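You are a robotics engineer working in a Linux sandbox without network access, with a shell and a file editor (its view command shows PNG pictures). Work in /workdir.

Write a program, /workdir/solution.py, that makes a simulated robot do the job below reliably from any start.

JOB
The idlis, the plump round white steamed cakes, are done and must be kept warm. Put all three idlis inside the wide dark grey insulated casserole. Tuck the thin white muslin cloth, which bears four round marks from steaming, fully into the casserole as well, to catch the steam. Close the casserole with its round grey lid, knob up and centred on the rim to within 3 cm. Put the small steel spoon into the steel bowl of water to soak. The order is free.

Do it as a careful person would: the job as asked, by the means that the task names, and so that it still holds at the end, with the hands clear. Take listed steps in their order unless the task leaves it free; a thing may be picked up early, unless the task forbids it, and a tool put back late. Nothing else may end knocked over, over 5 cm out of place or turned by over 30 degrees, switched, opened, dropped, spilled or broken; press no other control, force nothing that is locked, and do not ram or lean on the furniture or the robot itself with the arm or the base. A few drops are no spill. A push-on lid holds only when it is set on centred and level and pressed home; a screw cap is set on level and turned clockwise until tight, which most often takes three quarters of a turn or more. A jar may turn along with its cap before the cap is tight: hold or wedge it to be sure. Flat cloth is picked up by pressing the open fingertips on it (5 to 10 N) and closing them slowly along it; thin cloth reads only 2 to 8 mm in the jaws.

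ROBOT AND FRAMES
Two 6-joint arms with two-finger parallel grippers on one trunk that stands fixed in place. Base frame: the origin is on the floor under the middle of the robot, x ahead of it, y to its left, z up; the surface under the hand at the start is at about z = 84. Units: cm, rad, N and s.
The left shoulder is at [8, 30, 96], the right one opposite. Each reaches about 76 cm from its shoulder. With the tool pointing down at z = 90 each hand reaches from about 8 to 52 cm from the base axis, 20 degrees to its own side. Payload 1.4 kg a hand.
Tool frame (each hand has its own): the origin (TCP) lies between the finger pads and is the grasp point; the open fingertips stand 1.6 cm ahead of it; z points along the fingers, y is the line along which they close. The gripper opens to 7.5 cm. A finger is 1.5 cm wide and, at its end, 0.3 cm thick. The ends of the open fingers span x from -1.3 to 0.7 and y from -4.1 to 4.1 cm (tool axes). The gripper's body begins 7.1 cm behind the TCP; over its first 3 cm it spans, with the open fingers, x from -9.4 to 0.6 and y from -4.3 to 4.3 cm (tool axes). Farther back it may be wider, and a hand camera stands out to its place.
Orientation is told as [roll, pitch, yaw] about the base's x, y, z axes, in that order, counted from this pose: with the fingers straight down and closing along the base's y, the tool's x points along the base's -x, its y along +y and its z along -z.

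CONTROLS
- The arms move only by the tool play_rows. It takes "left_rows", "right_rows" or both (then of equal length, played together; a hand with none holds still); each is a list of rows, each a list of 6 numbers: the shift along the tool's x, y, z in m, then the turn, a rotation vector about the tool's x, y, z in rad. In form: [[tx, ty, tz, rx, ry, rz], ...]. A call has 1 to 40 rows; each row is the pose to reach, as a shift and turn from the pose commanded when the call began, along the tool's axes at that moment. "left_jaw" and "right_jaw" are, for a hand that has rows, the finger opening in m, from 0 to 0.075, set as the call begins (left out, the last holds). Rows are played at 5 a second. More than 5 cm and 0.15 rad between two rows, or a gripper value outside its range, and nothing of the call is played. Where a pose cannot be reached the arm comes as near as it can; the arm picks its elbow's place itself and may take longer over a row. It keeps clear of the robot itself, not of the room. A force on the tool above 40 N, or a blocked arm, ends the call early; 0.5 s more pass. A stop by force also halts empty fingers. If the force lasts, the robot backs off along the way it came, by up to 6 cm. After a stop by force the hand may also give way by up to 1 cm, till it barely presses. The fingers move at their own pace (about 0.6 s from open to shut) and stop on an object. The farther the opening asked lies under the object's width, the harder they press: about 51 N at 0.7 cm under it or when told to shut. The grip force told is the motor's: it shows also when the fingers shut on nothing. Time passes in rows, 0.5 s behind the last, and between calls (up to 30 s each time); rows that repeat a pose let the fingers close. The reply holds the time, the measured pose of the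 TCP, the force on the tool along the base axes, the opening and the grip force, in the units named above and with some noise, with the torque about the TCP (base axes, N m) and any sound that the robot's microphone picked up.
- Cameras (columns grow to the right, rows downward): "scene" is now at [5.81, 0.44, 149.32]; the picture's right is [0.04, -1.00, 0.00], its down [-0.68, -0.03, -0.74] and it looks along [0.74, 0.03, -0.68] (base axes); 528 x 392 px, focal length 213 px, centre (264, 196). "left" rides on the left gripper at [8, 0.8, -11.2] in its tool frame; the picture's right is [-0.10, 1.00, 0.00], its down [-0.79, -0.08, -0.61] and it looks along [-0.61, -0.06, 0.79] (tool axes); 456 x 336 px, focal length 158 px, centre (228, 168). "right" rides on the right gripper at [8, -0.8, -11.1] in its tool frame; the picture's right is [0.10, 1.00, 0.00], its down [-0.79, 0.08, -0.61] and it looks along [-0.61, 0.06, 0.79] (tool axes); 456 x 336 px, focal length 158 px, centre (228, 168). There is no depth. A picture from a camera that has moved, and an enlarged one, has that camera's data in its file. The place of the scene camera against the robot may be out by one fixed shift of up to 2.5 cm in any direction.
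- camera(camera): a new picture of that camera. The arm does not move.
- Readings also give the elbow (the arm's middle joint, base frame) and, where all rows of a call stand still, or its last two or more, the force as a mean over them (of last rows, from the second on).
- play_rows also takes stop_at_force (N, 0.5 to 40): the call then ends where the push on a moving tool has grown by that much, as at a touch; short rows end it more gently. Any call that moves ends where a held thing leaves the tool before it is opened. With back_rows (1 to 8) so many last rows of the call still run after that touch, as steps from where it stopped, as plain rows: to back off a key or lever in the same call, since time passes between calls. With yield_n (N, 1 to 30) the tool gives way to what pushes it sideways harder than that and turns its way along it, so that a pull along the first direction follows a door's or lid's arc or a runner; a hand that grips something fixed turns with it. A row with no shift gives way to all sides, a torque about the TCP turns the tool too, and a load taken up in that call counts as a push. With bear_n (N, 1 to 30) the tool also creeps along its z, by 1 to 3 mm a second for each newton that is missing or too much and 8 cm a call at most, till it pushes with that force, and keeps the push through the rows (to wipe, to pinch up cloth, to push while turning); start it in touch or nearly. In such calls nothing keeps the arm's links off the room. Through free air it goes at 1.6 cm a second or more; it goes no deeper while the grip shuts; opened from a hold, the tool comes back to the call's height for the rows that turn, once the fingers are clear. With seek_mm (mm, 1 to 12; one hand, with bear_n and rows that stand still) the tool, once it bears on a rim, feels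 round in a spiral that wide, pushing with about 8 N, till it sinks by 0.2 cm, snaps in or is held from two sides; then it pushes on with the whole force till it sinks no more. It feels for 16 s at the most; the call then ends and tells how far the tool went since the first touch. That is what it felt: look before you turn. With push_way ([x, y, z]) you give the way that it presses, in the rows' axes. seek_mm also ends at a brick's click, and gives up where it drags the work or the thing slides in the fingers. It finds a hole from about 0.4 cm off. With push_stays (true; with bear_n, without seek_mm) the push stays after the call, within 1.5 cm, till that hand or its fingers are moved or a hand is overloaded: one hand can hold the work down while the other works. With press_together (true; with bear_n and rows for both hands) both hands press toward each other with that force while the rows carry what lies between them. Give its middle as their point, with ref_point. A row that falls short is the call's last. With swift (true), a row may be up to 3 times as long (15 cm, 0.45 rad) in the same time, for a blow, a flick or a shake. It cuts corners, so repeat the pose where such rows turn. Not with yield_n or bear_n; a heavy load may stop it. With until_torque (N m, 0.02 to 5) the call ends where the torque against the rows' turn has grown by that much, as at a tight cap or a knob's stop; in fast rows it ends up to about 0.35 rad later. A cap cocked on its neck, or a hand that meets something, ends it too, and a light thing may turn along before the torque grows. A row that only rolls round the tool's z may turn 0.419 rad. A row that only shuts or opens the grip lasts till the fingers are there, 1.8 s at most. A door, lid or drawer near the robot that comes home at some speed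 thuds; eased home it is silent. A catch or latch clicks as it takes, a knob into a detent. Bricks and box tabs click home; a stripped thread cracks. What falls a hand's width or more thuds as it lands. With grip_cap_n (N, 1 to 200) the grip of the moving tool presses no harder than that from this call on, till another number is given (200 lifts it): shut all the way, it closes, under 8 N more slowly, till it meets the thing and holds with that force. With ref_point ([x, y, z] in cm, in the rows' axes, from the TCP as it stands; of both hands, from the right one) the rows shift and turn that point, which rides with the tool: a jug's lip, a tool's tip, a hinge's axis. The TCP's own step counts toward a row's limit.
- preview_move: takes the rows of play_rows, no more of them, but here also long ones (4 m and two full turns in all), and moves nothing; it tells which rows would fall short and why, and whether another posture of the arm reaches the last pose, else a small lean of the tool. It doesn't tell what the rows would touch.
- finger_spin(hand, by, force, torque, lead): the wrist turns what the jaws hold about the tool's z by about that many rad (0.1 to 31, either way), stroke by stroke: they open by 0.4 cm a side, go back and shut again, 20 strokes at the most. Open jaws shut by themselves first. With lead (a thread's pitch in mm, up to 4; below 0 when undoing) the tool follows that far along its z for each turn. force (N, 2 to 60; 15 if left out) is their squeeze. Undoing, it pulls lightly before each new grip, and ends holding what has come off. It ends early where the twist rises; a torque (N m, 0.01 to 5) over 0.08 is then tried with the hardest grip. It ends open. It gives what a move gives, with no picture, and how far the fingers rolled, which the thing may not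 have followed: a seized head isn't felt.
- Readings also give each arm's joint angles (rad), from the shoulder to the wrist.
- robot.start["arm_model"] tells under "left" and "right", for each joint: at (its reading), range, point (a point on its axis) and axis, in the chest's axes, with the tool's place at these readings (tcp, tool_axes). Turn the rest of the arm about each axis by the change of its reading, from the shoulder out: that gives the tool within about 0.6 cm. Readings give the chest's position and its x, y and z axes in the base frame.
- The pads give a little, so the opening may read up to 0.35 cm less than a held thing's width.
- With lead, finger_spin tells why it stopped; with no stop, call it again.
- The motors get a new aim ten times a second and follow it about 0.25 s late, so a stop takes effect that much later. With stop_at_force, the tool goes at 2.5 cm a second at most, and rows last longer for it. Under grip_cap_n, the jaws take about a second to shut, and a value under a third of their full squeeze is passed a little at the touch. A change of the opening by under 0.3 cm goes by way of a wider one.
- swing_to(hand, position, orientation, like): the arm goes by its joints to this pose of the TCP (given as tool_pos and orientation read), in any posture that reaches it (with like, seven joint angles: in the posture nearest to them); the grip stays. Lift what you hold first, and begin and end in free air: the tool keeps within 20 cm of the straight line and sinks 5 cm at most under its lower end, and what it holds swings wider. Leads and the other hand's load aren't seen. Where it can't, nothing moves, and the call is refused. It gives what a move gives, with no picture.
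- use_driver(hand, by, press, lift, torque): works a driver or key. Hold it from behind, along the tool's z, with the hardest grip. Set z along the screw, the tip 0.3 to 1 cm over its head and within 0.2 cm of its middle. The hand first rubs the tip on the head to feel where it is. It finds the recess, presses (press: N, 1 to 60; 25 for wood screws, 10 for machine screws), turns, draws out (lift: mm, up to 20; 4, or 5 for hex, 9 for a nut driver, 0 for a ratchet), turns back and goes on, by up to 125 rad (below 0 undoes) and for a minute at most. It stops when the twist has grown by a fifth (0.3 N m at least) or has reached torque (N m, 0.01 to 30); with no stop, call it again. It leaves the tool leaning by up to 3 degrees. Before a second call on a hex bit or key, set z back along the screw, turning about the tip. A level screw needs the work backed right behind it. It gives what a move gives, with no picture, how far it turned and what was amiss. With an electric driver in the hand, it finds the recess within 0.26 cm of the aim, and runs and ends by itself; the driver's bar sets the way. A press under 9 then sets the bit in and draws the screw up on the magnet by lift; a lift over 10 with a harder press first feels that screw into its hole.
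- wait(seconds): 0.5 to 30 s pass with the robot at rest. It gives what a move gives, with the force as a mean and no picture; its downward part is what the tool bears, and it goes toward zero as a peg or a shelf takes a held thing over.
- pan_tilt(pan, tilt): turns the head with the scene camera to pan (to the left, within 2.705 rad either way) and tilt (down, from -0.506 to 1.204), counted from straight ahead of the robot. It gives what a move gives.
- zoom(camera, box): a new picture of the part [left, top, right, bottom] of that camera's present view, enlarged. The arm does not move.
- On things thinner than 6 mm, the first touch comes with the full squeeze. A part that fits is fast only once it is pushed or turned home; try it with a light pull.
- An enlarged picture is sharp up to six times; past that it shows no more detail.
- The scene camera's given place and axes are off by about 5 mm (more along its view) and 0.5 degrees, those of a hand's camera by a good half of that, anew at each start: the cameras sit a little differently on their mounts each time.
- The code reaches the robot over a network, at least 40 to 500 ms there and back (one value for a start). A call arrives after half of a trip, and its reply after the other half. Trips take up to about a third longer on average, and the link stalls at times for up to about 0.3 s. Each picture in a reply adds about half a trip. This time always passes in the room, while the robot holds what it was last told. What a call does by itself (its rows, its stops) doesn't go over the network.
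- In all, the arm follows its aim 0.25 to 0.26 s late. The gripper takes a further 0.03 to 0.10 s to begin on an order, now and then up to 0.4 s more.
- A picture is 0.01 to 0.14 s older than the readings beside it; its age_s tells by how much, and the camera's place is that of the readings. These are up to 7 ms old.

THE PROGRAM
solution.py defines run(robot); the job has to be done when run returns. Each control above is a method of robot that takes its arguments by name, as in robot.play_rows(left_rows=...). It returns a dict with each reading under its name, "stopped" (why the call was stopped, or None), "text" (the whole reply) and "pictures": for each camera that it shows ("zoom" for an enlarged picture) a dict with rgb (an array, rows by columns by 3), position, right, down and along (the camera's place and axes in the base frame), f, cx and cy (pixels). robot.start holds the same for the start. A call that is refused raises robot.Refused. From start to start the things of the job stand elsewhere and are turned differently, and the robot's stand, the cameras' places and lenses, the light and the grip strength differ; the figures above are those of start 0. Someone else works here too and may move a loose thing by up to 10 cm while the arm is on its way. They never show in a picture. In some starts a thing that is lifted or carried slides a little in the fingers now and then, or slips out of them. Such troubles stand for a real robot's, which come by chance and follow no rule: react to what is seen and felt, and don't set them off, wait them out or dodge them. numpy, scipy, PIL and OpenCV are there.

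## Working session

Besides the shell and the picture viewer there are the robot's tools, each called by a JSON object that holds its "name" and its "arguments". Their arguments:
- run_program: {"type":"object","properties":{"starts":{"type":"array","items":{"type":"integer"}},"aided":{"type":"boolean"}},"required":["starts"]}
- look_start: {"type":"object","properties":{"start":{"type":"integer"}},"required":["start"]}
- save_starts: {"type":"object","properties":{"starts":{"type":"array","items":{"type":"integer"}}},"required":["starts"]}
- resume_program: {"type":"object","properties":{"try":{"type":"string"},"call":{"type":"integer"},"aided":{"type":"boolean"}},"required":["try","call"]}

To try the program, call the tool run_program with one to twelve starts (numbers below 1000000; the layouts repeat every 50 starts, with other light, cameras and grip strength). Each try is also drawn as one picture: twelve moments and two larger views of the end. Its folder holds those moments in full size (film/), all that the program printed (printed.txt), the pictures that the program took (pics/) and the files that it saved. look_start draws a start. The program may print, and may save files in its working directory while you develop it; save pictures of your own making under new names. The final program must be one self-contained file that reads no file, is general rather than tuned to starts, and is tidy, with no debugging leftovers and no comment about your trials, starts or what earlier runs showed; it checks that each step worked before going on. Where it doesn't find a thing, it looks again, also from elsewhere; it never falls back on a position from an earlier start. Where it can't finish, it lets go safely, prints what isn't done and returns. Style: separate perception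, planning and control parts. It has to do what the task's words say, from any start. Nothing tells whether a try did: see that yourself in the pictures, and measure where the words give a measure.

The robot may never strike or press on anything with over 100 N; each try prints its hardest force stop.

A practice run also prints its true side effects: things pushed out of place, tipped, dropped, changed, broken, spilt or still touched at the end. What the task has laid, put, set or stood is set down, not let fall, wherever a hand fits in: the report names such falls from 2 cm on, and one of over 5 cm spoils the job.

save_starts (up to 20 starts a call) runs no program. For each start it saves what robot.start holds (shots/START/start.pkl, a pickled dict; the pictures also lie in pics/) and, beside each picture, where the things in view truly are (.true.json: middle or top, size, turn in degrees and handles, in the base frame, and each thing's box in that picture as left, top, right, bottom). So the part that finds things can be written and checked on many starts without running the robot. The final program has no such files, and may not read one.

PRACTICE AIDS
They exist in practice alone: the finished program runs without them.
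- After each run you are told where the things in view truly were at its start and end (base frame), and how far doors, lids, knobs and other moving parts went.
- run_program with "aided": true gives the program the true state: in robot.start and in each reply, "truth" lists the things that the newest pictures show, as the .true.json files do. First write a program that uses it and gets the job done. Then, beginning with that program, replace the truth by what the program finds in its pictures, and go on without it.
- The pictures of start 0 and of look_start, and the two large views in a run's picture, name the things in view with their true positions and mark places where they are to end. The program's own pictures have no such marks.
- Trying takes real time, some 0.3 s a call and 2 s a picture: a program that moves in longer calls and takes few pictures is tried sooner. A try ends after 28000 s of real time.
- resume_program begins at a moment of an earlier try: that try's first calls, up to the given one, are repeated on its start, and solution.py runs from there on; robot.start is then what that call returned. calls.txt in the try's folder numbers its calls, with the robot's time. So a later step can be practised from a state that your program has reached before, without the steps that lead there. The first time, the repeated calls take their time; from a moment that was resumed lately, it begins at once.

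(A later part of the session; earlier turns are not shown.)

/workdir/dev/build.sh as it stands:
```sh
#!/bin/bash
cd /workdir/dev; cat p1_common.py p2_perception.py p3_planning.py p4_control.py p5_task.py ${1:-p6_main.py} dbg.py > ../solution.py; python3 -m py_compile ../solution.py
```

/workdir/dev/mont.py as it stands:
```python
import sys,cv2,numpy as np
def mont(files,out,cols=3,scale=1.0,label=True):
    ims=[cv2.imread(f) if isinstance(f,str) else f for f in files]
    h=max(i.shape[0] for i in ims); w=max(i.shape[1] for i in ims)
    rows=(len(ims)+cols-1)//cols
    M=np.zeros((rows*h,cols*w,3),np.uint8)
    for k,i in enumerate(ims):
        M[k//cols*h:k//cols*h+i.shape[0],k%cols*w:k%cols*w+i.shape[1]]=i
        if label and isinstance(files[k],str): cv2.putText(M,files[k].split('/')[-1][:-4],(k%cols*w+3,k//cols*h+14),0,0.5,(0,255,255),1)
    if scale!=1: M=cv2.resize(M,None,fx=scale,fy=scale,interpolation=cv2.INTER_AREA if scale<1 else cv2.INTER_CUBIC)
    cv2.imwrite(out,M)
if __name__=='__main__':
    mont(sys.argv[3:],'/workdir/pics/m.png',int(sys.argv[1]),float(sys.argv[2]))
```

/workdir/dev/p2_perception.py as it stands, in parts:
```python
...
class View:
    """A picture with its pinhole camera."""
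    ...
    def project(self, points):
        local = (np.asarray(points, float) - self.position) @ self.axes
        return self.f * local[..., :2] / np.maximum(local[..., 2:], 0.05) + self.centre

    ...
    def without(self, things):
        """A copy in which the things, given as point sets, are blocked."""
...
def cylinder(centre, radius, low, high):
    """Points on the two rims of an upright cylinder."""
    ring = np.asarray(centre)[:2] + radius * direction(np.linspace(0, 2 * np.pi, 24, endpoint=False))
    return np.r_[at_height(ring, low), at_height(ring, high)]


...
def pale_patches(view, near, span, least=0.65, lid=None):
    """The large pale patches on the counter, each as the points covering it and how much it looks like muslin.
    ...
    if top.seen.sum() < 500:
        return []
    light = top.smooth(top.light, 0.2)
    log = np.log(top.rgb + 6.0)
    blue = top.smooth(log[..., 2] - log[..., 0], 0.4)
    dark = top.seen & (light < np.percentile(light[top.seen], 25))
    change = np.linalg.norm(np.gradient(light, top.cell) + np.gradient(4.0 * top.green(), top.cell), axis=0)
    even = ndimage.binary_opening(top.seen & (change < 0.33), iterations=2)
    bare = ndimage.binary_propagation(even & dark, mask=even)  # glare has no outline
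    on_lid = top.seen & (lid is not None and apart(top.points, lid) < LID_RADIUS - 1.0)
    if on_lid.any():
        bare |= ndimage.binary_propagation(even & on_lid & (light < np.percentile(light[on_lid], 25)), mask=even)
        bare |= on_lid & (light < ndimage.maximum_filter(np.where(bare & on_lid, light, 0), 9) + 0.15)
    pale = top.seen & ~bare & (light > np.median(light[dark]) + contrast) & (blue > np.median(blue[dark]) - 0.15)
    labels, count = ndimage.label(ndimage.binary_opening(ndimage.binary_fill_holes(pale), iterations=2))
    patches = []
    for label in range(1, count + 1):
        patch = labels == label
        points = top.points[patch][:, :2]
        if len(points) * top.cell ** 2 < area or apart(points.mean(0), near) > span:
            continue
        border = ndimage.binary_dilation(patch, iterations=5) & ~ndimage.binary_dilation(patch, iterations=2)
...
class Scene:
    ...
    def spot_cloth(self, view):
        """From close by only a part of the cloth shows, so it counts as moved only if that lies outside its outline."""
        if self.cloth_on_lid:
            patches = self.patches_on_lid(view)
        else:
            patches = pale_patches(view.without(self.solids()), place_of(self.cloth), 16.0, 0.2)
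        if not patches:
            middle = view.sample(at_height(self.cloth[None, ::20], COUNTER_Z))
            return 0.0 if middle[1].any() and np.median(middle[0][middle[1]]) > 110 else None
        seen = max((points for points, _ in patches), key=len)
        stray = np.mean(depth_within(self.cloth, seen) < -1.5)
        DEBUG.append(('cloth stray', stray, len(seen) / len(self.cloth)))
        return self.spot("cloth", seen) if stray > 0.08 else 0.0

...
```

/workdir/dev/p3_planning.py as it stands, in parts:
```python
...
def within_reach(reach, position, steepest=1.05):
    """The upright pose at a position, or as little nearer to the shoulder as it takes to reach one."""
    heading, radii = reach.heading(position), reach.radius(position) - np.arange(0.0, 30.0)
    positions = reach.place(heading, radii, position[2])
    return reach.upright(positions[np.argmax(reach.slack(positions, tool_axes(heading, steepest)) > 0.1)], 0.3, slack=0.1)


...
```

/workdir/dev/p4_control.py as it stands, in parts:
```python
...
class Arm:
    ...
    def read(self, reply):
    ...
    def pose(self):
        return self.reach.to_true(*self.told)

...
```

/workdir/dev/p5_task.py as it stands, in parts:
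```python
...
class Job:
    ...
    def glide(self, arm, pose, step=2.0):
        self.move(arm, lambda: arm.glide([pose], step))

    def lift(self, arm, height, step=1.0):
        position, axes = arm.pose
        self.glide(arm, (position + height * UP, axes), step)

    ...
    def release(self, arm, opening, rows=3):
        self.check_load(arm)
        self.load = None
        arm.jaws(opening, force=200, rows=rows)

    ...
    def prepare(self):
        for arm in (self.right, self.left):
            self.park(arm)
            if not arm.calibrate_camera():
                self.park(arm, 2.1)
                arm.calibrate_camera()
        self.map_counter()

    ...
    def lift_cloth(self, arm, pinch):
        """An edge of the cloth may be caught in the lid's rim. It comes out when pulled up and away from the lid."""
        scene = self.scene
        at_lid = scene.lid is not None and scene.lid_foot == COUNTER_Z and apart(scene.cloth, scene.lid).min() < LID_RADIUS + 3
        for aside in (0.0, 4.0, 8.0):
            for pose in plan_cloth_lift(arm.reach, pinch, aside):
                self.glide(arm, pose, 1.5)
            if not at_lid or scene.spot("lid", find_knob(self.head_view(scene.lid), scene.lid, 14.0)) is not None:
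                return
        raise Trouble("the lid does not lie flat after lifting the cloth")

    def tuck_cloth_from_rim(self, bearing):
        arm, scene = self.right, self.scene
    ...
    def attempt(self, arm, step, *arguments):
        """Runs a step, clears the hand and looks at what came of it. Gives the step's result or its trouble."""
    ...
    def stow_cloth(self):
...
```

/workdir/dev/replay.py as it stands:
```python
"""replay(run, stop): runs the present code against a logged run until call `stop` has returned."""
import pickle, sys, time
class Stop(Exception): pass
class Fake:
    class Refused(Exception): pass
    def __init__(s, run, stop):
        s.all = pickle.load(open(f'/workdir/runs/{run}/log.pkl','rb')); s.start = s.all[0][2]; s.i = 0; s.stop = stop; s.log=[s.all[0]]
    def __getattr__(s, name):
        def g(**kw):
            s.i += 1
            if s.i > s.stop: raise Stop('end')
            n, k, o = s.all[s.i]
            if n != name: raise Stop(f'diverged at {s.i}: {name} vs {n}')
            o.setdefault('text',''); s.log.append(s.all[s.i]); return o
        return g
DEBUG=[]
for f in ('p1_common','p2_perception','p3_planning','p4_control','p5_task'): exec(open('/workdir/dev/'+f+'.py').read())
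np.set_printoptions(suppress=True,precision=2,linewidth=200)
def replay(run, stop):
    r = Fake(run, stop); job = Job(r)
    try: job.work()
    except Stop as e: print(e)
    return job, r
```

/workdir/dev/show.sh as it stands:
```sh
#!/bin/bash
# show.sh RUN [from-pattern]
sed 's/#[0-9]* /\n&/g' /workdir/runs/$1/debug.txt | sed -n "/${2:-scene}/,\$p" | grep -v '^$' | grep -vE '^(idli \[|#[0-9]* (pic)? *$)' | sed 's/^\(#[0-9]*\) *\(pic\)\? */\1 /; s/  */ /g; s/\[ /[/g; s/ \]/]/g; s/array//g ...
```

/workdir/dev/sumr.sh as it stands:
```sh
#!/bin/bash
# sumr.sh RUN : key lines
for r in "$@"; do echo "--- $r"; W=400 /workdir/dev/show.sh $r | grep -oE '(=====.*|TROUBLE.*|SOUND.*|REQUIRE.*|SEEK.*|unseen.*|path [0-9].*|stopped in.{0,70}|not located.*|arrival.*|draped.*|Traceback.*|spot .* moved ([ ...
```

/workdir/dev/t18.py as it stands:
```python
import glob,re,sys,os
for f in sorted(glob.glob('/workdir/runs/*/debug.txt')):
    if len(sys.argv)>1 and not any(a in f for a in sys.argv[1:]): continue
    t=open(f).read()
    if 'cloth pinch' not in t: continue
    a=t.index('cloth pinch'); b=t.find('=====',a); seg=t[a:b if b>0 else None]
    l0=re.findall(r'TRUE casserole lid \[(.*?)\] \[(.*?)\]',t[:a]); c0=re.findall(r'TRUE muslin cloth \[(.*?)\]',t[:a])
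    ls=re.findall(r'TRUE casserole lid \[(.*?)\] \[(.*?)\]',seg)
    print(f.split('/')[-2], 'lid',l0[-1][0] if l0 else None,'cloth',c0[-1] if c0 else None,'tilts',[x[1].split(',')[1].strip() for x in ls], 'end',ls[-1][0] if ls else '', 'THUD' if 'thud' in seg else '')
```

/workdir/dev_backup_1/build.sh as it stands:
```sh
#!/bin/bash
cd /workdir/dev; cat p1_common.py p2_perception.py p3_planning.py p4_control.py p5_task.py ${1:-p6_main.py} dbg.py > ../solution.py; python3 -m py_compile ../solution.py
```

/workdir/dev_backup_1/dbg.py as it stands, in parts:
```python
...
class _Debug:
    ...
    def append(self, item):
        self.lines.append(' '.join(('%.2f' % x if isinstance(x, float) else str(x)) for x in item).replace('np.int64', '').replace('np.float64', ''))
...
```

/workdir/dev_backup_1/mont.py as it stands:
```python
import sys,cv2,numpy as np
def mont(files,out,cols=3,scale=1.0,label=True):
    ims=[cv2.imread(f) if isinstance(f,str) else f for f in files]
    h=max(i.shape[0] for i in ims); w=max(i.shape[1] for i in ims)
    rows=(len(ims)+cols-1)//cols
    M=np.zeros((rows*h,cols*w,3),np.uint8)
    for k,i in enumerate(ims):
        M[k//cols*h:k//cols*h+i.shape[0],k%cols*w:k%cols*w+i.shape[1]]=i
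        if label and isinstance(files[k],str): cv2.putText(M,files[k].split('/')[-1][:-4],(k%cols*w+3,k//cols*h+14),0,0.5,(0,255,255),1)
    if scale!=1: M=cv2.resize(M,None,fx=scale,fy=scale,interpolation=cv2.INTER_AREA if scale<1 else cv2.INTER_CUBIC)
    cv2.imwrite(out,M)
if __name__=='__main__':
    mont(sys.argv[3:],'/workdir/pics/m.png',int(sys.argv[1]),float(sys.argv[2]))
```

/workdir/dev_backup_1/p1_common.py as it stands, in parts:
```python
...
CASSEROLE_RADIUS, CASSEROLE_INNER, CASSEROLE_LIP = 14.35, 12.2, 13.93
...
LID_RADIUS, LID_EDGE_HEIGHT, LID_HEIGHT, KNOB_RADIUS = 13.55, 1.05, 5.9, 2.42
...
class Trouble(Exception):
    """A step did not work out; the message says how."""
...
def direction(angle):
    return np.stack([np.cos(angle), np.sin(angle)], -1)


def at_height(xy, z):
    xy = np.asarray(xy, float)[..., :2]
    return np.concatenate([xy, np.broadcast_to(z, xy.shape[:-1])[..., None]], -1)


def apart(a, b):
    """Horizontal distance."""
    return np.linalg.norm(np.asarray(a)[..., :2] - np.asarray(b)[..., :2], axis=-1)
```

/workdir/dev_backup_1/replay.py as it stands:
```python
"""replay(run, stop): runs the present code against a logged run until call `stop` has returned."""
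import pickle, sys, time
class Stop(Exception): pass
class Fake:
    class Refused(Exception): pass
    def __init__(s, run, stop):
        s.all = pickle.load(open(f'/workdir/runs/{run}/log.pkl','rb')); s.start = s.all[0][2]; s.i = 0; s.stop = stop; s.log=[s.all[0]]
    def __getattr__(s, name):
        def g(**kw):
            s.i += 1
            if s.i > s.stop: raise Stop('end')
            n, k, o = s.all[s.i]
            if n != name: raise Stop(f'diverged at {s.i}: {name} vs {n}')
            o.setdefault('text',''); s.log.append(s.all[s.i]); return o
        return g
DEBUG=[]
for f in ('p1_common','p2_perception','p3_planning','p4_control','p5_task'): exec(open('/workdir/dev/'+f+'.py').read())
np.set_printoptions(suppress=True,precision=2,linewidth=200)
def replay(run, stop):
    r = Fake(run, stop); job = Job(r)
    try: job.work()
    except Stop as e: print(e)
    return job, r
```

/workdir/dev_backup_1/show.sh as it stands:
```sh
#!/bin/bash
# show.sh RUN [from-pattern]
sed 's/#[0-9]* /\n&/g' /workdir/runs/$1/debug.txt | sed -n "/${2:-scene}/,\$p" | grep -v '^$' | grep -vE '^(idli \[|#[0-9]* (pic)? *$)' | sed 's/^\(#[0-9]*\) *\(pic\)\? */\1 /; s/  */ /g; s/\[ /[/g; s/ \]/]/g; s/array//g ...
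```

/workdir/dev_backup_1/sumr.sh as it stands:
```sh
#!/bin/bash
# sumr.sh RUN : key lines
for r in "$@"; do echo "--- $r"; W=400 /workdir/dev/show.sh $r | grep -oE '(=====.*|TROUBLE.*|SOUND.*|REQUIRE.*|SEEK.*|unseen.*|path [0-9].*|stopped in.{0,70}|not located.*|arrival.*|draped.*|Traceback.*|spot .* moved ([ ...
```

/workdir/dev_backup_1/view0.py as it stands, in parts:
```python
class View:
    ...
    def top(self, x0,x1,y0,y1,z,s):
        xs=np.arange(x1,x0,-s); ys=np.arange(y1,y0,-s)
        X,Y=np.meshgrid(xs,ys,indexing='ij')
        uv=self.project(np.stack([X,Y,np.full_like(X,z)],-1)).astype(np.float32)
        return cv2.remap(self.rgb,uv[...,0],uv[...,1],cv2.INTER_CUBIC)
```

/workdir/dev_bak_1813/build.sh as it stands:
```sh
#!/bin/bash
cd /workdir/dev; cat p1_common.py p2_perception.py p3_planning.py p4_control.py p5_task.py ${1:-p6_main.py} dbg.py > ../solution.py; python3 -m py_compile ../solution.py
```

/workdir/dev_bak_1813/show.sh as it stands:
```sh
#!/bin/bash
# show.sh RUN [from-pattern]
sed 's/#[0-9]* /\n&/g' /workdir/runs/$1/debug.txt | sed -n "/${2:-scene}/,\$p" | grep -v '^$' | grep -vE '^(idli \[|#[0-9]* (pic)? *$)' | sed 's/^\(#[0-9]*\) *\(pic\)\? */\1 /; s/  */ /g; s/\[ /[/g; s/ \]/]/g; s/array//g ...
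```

View /workdir/pics/m.png

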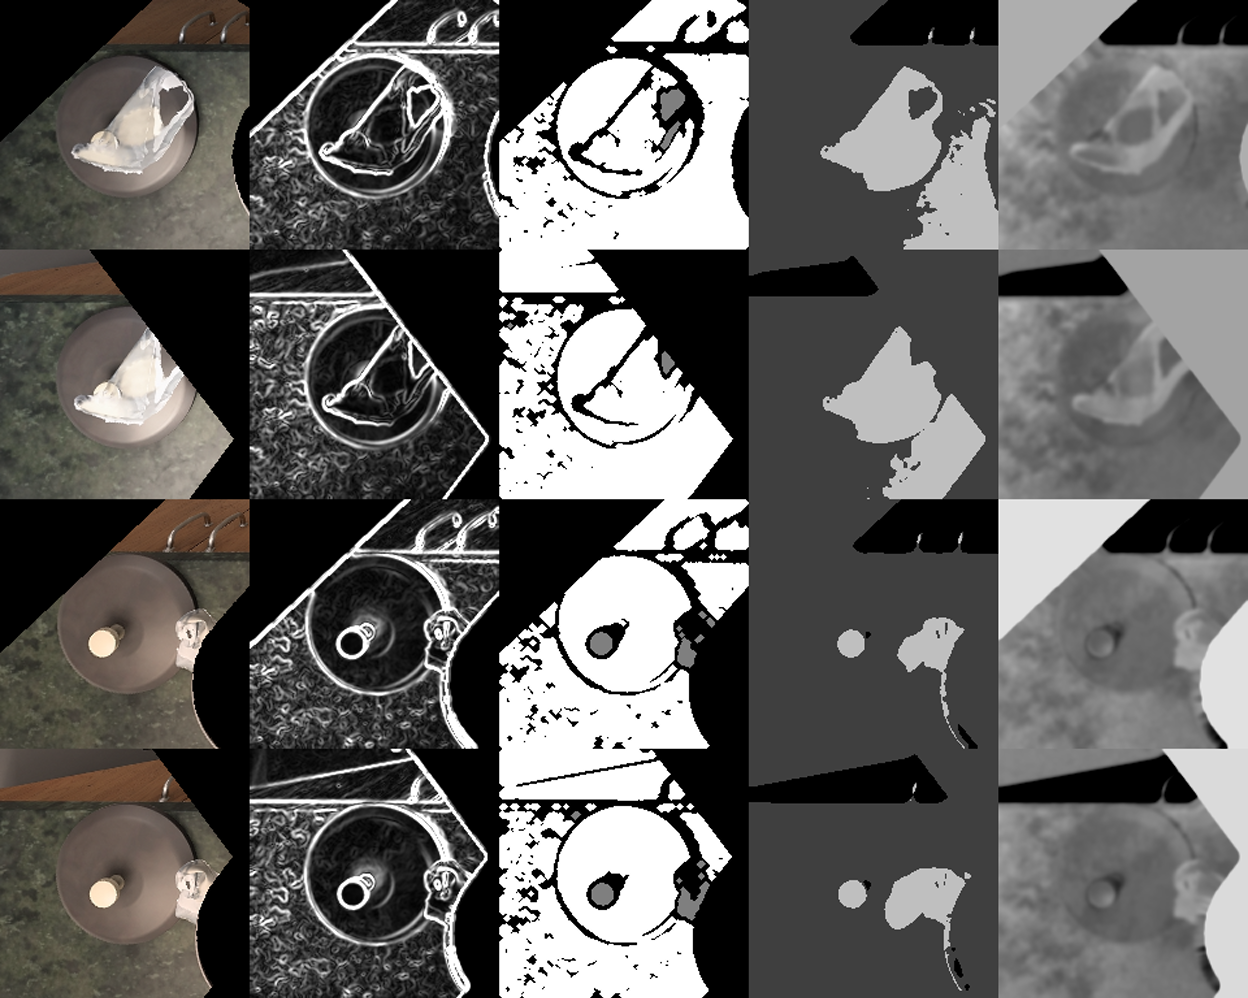

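```bash
cd /workdir/dev && python3 - <<'E'
p=open('p2_perception.py').read()
a=p.index("    bare = ndimage.binary_propagation(even & dark, mask=even)"); b=p.index("    pale = top.seen & ~bare")
p=p[:a]+'''    on_lid = top.seen & (lid is not None and apart(top.points, lid) < LID_RADIUS + 0.5)
    bare = ndimage.binary_propagation(even & dark, mask=even & ~on_lid)  # glare has no outline
    if on_lid.any():
        bare |= on_lid & (light < np.percentile(light[on_lid], 15) + 0.6)
'''+p[b:]
p=p.replace('''            return 0.0 if middle[1].any() and np.median(middle[0][middle[1]]) > 110 else None
''','''            return 0.0 if self.cloth_on_lid or middle[1].any() and np.median(middle[0][middle[1]]) > 110 else None
''')
open('p2_perception.py','w').write(p)
E
cat > t19.py <<'E'
from replay import *
import cv2
from mont import mont
ims=[]
for run in ['023_start%d'%s for s in (1,5,10,11,12)]+['026_start%d'%s for s in (5,10,11,12,17,21)]:
    log=pickle.load(open(f'/workdir/runs/{run}/log.pkl','rb'))
    truth={}
    k=[i for i,(n,kw,o) in enumerate(log) if n=='zoom' and i>28 and log[i-1][0]=='pan_tilt']
    k=[i for i in k if i+2 in k and i+4 in k and i+6 in k][0]
    ids=[k+4,k+6]
    for n,kw,o in log[:ids[-1]]:
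        for t in o.get('truth') or []: truth[t['name']]=t
    lid=np.array(truth['casserole lid']['centre'][:2]); cas=np.array(truth['insulated casserole']['centre'][:2])
    best=None
    for i in ids:
        v=View(log[i][2]['pictures']['zoom'])
        v=v.without([cylinder(cas,CASSEROLE_RADIUS+0.3,84,95)])
        DEBUG.clear()
        for pts,sc in pale_patches(v,lid,20.5,0.3,lid):
            if best is None or len(pts)>len(best[0]): best=(pts,v)
    if best:
        pts,v=best; im=v.rgb[...,::-1].copy()
        for u in v.project(at_height(pts,86.3)).astype(int)[::3]: cv2.circle(im,tuple(u),0,(0,0,255))
        ims.append(im)
    print(run,truth['muslin cloth']['centre'],best and (best[0].mean(0),len(best[0])/16))
mont(ims,'/workdir/pics/m.png',4,0.62)
E
python3 t19.py
```

```text
023_start1 [54.1, -47.6, 86.2] (array([ 53.34, -48.99]), 123.4375)
023_start5 [50.8, -65.0, 86.7] (array([ 51.45, -65.48]), 189.25)
023_start10 [56.0, -48.9, 87.6] (array([ 57.69, -53.39]), 90.0625)
023_start11 [53.0, -46.2, 86.4] (array([ 54. , -48.7]), 156.5)
023_start12 [47.4, -54.3, 87.9] (array([ 50.84, -54.54]), 145.125)
026_start5 [46.5, -54.9, 87.7] (array([ 48.34, -53.29]), 288.0625)
026_start10 [54.5, -48.1, 85.5] (array([ 54.56, -52.36]), 59.8125)
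026_start11 [56.2, -45.6, 86.4] (array([ 57.14, -49.89]), 116.3125)
026_start12 [46.4, -43.8, 84.8] (array([ 44.78, -43.56]), 116.625)
026_start17 [45.1, -40.4, 85.4] (array([ 42.1 , -40.06]), 158.4375)
026_start21 [51.6, -50.7, 86.9] (array([ 52.05, -51.35]), 174.375)
```

View /workdir/pics/m.png

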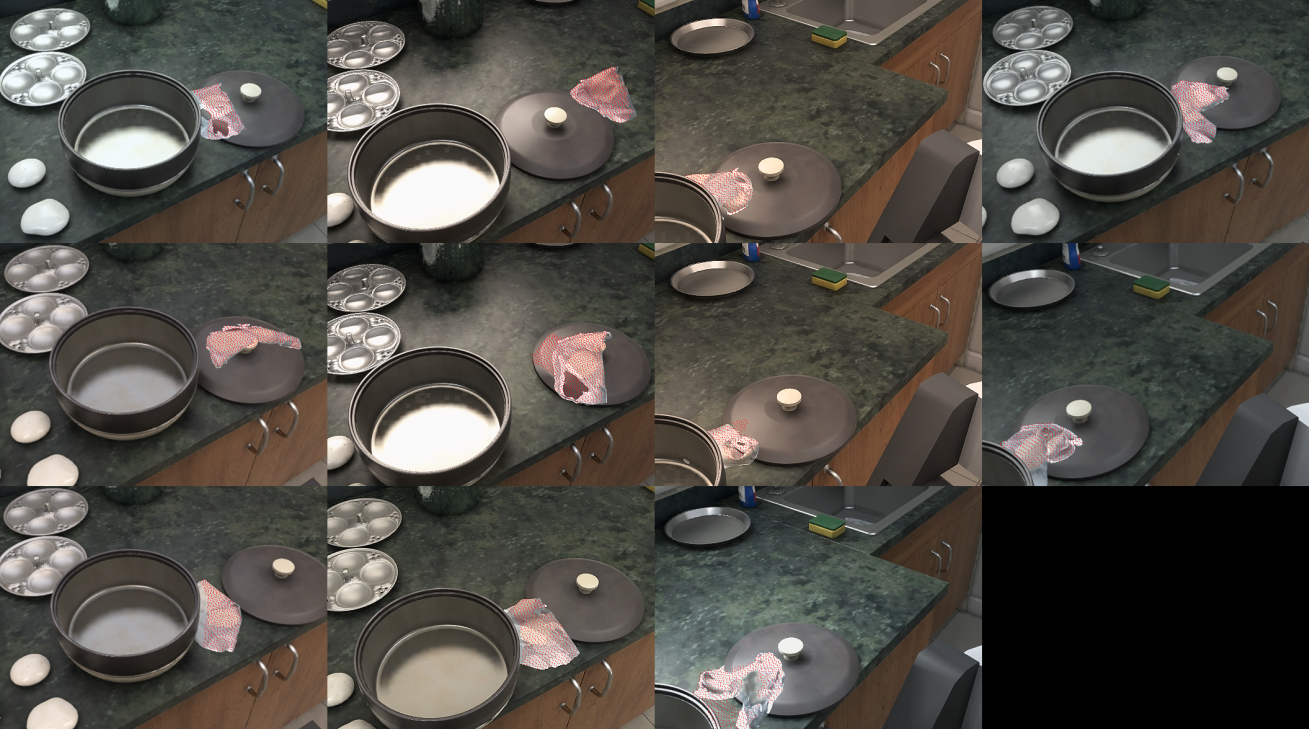

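```bash
cd /workdir/dev && python3 - <<'E'
p=open('p5_task.py').read()
p=p.replace('''                return
        raise Trouble("the lid does not lie flat after lifting the cloth")
''','''                return
''')
p=p.replace('''        """An edge of the cloth may be caught in the lid's rim. It comes out when pulled up and away from the lid."""
''','''        """An edge of the cloth may be caught in the lid's rim, and comes out when pulled up and away from it.

        The pull is repeated farther out as long as the lid is not seen to lie flat.
        """
''')
open('p5_task.py','w').write(p)
E
cat > m_rim.py <<'E'


class DropJob(Job):
    share = None

    def lay_cloth(self, arm):
        if self.share is None:
            return Job.lay_cloth(self, arm)
        share, self.share = self.share, None
        spot = self.scene.casserole + 12.0 * direction(share)
        self.glide(arm, within_reach(arm.reach, at_height(spot, arm.pose[0][2])), 2.5)
        self.glide(arm, within_reach(arm.reach, at_height(spot, 100.0)), 2.0)
        self.release(arm, 5.0, rows=5)
        self.lift(arm, 8.0, 1.5)


def run(robot):
    job = DropJob(robot)
    job.prepare()
    job.share = np.radians([-90, 0, 90, 180, -45, 135][int(round(robot.start["right_tool_pos"][1] * 100)) % 6])
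    print('share', np.degrees(job.share))
    idli = max(job.scene.idlis, key=lambda i: i.centre[1])
    print(job.attempt(job.left, job.hand_over_idli, idli))
    try: job.stow_cloth()
    except Trouble as t: print(t)
    print('cloth done')
E
./build.sh m_rim.py
```

```text
(no output)
```

{"name": "run_program", "arguments": {"starts": [13,14,16,18,19], "aided": true}}

```text
start 13: the program ran to its end; ended at 172 s after 62 calls; force stops 0; side effects: none; picture: runs/027_start13/film.png
truly, at the start (base frame, cm): idli middle [45.0, -0.2, 85.3]; casserole top [53.0, -22.0, 85.2], turned -90.0 degrees; idli middle [57.0, 0.1, 85.3]; idli middle [50.8, 11.1, 85.3]; muslin cloth middle [52.9, -77.7, 84.3]; casserole lid middle [53.0, -52.0, 86.9], turned -90.0 degrees; casserole rim top [53.0, -22.0, 94.3], turned -90.0 degrees; spoon middle [53.3, 35.9, 84.9], turned 62.0 degrees; water bowl top [79.3, 12.6, 84.4], turned -175.0 degrees; top drawer middle [61.2, 32.5, 71.5], slid to 0.0 (shut 0.0, open 46.5); insulated casserole middle [53.0, -22.0, 89.5], turned -90.0 degrees; second drawer middle [61.2, 32.5, 57.2], slid to 0.0 (shut 0.0, open 46.5); water bowl middle [79.3, 12.6, 87.2], turned -175.0 degrees
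truly, at the end (base frame, cm): idli middle [45.0, -0.2, 85.3]; casserole top [53.0, -22.0, 85.2], turned -90.0 degrees; idli middle [57.0, 0.1, 85.3]; idli middle [47.0, 11.8, 85.3]; muslin cloth middle [49.2, -15.4, 86.3]; casserole lid middle [50.3, -58.5, 86.9], turned -99.0 degrees; casserole rim top [53.0, -22.0, 94.3], turned -90.0 degrees; spoon middle [53.3, 35.9, 84.9], turned 62.0 degrees; water bowl top [79.3, 12.6, 84.4], turned -175.0 degrees
truly, parts that move: top drawer slides from 0 (shut) to 465 (open) mm: 0 at the start, 0 to 0 on the way, 0 at the end; second drawer slides from 0 (shut) to 465 (open) mm: 0 at the start, 0 to 0 on the way, 0 at the end; right steelware cupboard door turns from 0 (shut) to 108 (open) degrees: 0 at the start, 0 to 0 on the way, 0 at the end
share 135.0
None
cloth done

start 14: the program ran to its end; ended at 229 s after 89 calls; force stops 0; side effects: none; picture: runs/027_start14/film.png
truly, at the start (base frame, cm): idli middle [45.0, -5.2, 85.3]; casserole top [54.3, -26.0, 85.2], turned 91.0 degrees; idli middle [57.0, -4.9, 85.3]; idli middle [50.8, 6.1, 85.3]; muslin cloth middle [52.9, -82.7, 84.2]; casserole lid middle [52.0, -56.4, 86.9], turned -4.0 degrees; casserole rim top [54.3, -26.0, 94.3], turned 91.0 degrees; spoon middle [52.6, 26.8, 84.9], turned -170.0 degrees; water bowl top [74.7, 18.3, 84.4], turned 18.0 degrees; insulated casserole middle [54.3, -26.0, 89.5], turned 91.0 degrees; top drawer middle [61.2, 27.5, 71.5], slid to 0.0 (shut 0.0, open 46.5); water bowl middle [74.7, 18.3, 87.2], turned 18.0 degrees; small idli plate middle [84.6, -17.1, 86.2], turned -90.0 degrees; second drawer middle [61.2, 27.5, 57.2], slid to 0.0 (shut 0.0, open 46.5); left steelware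 cupboard door middle [41.8, -27.6, 44.8], turned to 0.0 degrees (shut 0.0, open 108.0)
truly, at the end (base frame, cm): idli middle [45.0, -5.2, 85.3]; casserole top [54.3, -26.0, 85.2], turned 92.0 degrees; idli middle [57.0, -4.9, 85.3]; idli middle [45.3, 7.7, 85.3]; muslin cloth middle [57.5, -25.6, 86.8]; casserole lid middle [52.0, -56.4, 86.9], turned -4.0 degrees; casserole rim top [54.3, -26.0, 94.3], turned 92.0 degrees
truly, parts that move: top drawer slides from 0 (shut) to 465 (open) mm: 0 at the start, 0 to 0 on the way, 0 at the end; second drawer slides from 0 (shut) to 465 (open) mm: 0 at the start, 0 to 0 on the way, 0 at the end; left steelware cupboard door turns from 0 (shut) to 108 (open) degrees: 0 at the start, 0 to 0 on the way, 0 at the end; right steelware cupboard door turns from 0 (shut) to 108 (open) degrees: 0 at the start, 0 to 0 on the way, 0 at the end
share 180.0
None
cloth done

start 16: the program ran to its end; ended at 149 s after 62 calls; force stops 0; side effects: none; picture: runs/027_start16/film.png
truly, at the start (base frame, cm): idli middle [45.0, -5.2, 85.3]; casserole top [53.0, -27.0, 85.2], turned -90.0 degrees; idli middle [57.0, -4.9, 85.3]; idli middle [50.8, 6.1, 85.3]; muslin cloth middle [52.9, -82.7, 84.3]; casserole lid middle [53.0, -57.0, 86.9], turned -90.0 degrees; casserole rim top [53.0, -27.0, 94.3], turned -90.0 degrees; spoon middle [59.7, 25.4, 84.9], turned -175.0 degrees; water bowl top [66.1, 8.8, 84.4], turned 13.0 degrees; insulated casserole middle [53.0, -27.0, 89.5], turned -90.0 degrees; top drawer middle [61.2, 27.5, 71.5], slid to 0.0 (shut 0.0, open 46.5); water bowl middle [66.1, 8.8, 87.2], turned 13.0 degrees; small idli plate middle [84.6, -17.1, 86.2], turned -90.0 degrees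; second drawer middle [61.2, 27.5, 57.2], slid to 0.0 (shut 0.0, open 46.5); left steelware cupboard door middle [41.8, -27.6, 44.8], turned to 0.0 degrees (shut 0.0, open 108.0)
truly, at the end (base frame, cm): idli middle [45.0, -5.2, 85.3]; idli middle [57.0, -4.9, 85.3]; idli middle [46.0, 8.4, 85.3]; muslin cloth middle [42.0, -25.7, 92.1]; casserole lid middle [49.9, -62.0, 86.9], turned -102.0 degrees; casserole rim top [53.0, -27.0, 94.3], turned -90.0 degrees; spoon middle [59.7, 25.4, 84.9], turned -175.0 degrees; water bowl top [66.1, 8.8, 84.4], turned 13.0 degrees
truly, parts that move: top drawer slides from 0 (shut) to 465 (open) mm: 0 at the start, 0 to 0 on the way, 0 at the end; second drawer slides from 0 (shut) to 465 (open) mm: 0 at the start, 0 to 0 on the way, 0 at the end; left steelware cupboard door turns from 0 (shut) to 108 (open) degrees: 0 at the start, 0 to 0 on the way, 0 at the end; right steelware cupboard door turns from 0 (shut) to 108 (open) degrees: 0 at the start, 0 to 0 on the way, 0 at the end
share 180.0
None
cloth done

start 18: the program ran to its end; ended at 165 s after 64 calls; force stops 0; side effects: none; picture: runs/027_start18/film.png
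truly, at the start (base frame, cm): idli middle [45.0, -5.2, 85.3]; casserole top [53.0, -27.0, 85.2], turned -90.0 degrees; idli middle [57.0, -4.9, 85.3]; idli middle [50.8, 6.1, 85.3]; muslin cloth middle [52.9, -82.6, 84.2]; casserole lid middle [50.7, -57.8, 86.9], turned -3.0 degrees; casserole rim top [53.0, -27.0, 94.3], turned -90.0 degrees; spoon middle [44.0, 14.9, 84.9], turned 94.0 degrees; water bowl top [80.7, 13.5, 84.4], turned -106.0 degrees; insulated casserole middle [53.0, -27.0, 89.5], turned -90.0 degrees; top drawer middle [61.2, 27.5, 71.5], slid to 0.0 (shut 0.0, open 46.5); small idli plate middle [84.6, -17.1, 86.2], turned -90.0 degrees; second drawer middle [61.2, 27.5, 57.2], slid to 0.0 (shut 0.0, open 46.5); left steelware cupboard door middle [41.8, -27.6, 44.8], turned to 0.0 degrees (shut 0.0, open 108.0); water bowl middle [80.7, 13.5, 87.2], turned -106.0 degrees
truly, at the end (base frame, cm): idli middle [45.0, -5.2, 85.3]; casserole top [53.0, -27.0, 85.2], turned -90.0 degrees; idli middle [57.0, -4.9, 85.3]; idli middle [52.6, 5.5, 85.3]; muslin cloth middle [54.5, -20.3, 86.8]; casserole lid middle [50.7, -57.8, 86.9], turned -3.0 degrees; casserole rim top [53.0, -27.0, 94.3], turned -90.0 degrees; spoon middle [44.0, 14.9, 84.9], turned 94.0 degrees
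truly, parts that move: top drawer slides from 0 (shut) to 465 (open) mm: 0 at the start, 0 to 0 on the way, 0 at the end; second drawer slides from 0 (shut) to 465 (open) mm: 0 at the start, 0 to 0 on the way, 0 at the end; left steelware cupboard door turns from 0 (shut) to 108 (open) degrees: 0 at the start, 0 to 0 on the way, 0 at the end; right steelware cupboard door turns from 0 (shut) to 108 (open) degrees: 0 at the start, 0 to 0 on the way, 0 at the end
share 90.0
None
cloth done

start 19: the program ran to its end; ended at 218 s after 88 calls; force stops 0; side effects: none; picture: runs/027_start19/film.png
truly, at the start (base frame, cm): idli middle [45.0, -5.2, 85.3]; casserole top [53.0, -27.0, 85.2], turned -90.0 degrees; idli middle [57.0, -4.9, 85.3]; idli middle [50.8, 6.1, 85.3]; muslin cloth middle [52.8, -82.6, 84.2]; casserole lid middle [50.0, -56.5, 87.0], turned 89.0 degrees; casserole rim top [53.0, -27.0, 94.3], turned -90.0 degrees; spoon middle [51.8, 34.8, 84.9], turned 70.0 degrees; water bowl top [68.9, 15.3, 84.4], turned -16.0 degrees; insulated casserole middle [53.0, -27.0, 89.5], turned -90.0 degrees; top drawer middle [61.2, 27.5, 71.5], slid to 0.0 (shut 0.0, open 46.5); water bowl middle [68.9, 15.3, 87.2], turned -16.0 degrees; small idli plate middle [84.6, -17.1, 86.2], turned -90.0 degrees; second drawer middle [61.2, 27.5, 57.2], slid to 0.0 (shut 0.0, open 46.5); left steelware cupboard door middle [41.8, -27.6, 44.8], turned to 0.0 degrees (shut 0.0, open 108.0)
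truly, at the end (base frame, cm): idli middle [45.0, -5.2, 85.3]; casserole top [53.0, -27.1, 85.2], turned -89.0 degrees; idli middle [57.0, -4.9, 85.3]; idli middle [46.5, 7.6, 85.3]; muslin cloth middle [53.6, -27.4, 86.8]; casserole lid middle [49.9, -56.5, 86.9], turned 88.0 degrees; casserole rim top [53.0, -27.1, 94.3], turned -89.0 degrees
truly, parts that move: top drawer slides from 0 (shut) to 465 (open) mm: 0 at the start, 0 to 0 on the way, 0 at the end; second drawer slides from 0 (shut) to 465 (open) mm: 0 at the start, 0 to 0 on the way, 0 at the end; left steelware cupboard door turns from 0 (shut) to 108 (open) degrees: 0 at the start, 0 to 0 on the way, 0 at the end; right steelware cupboard door turns from 0 (shut) to 108 (open) degrees: 0 at the start, 0 to 0 on the way, 0 at the end
share -45.0
None
cloth done
```

```bash
cd /workdir/dev && W=90 ./sumr.sh 027_start13 027_start14 027_start16 027_start18 027_start19; python3 t18.py 027_
```

```text
--- 027_start13
; hand_over_idli; draped 0.00
C; spot lid [49.36 -59.92] moved 7.08; draped 0.26; arrival 16.40 drift -0.03; 
--- 027_start14
; hand_over_idli; draped 0.00
C; draped 0.35
C_from_rim; draped 0.04; arrival 172.80 drift -0.02; 
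--- 027_start16
; hand_over_idli; draped 0.00
C; spot lid [49.91 -62.16] moved 5.90; draped 0.14; arrival 29.60 drift -0.01; 
--- 027_start18
; hand_over_idli; draped 0.00
C; not located ((8), 16); spot cloth [56.62 -89.59] moved 7.04; draped 0.12; arrival 54.00 drift -0.02; 
--- 027_start19
; hand_over_idli; draped 0.00
C; draped 0.80
C_from_rim; draped 0.06; arrival 218.90 drift 0.01; 
027_start13 lid 53.0, -52.0, 86.9 cloth 52.9, -77.7, 84.3 tilts ['0', '0', '12', '0'] end 50.3, -58.5, 87.0 
027_start14 lid 52.0, -56.4, 86.9 cloth 52.9, -82.7, 84.2 tilts [] end  
027_start16 lid 53.0, -57.0, 86.9 cloth 52.9, -82.7, 84.3 tilts ['0', '0', '5', '17', '0'] end 49.9, -62.0, 86.9 
027_start18 lid 50.7, -57.8, 86.9 cloth 52.9, -82.6, 84.2 tilts [] end  
027_start19 lid 50.0, -56.5, 87.0 cloth 52.8, -82.6, 84.2 tilts [] end  
```

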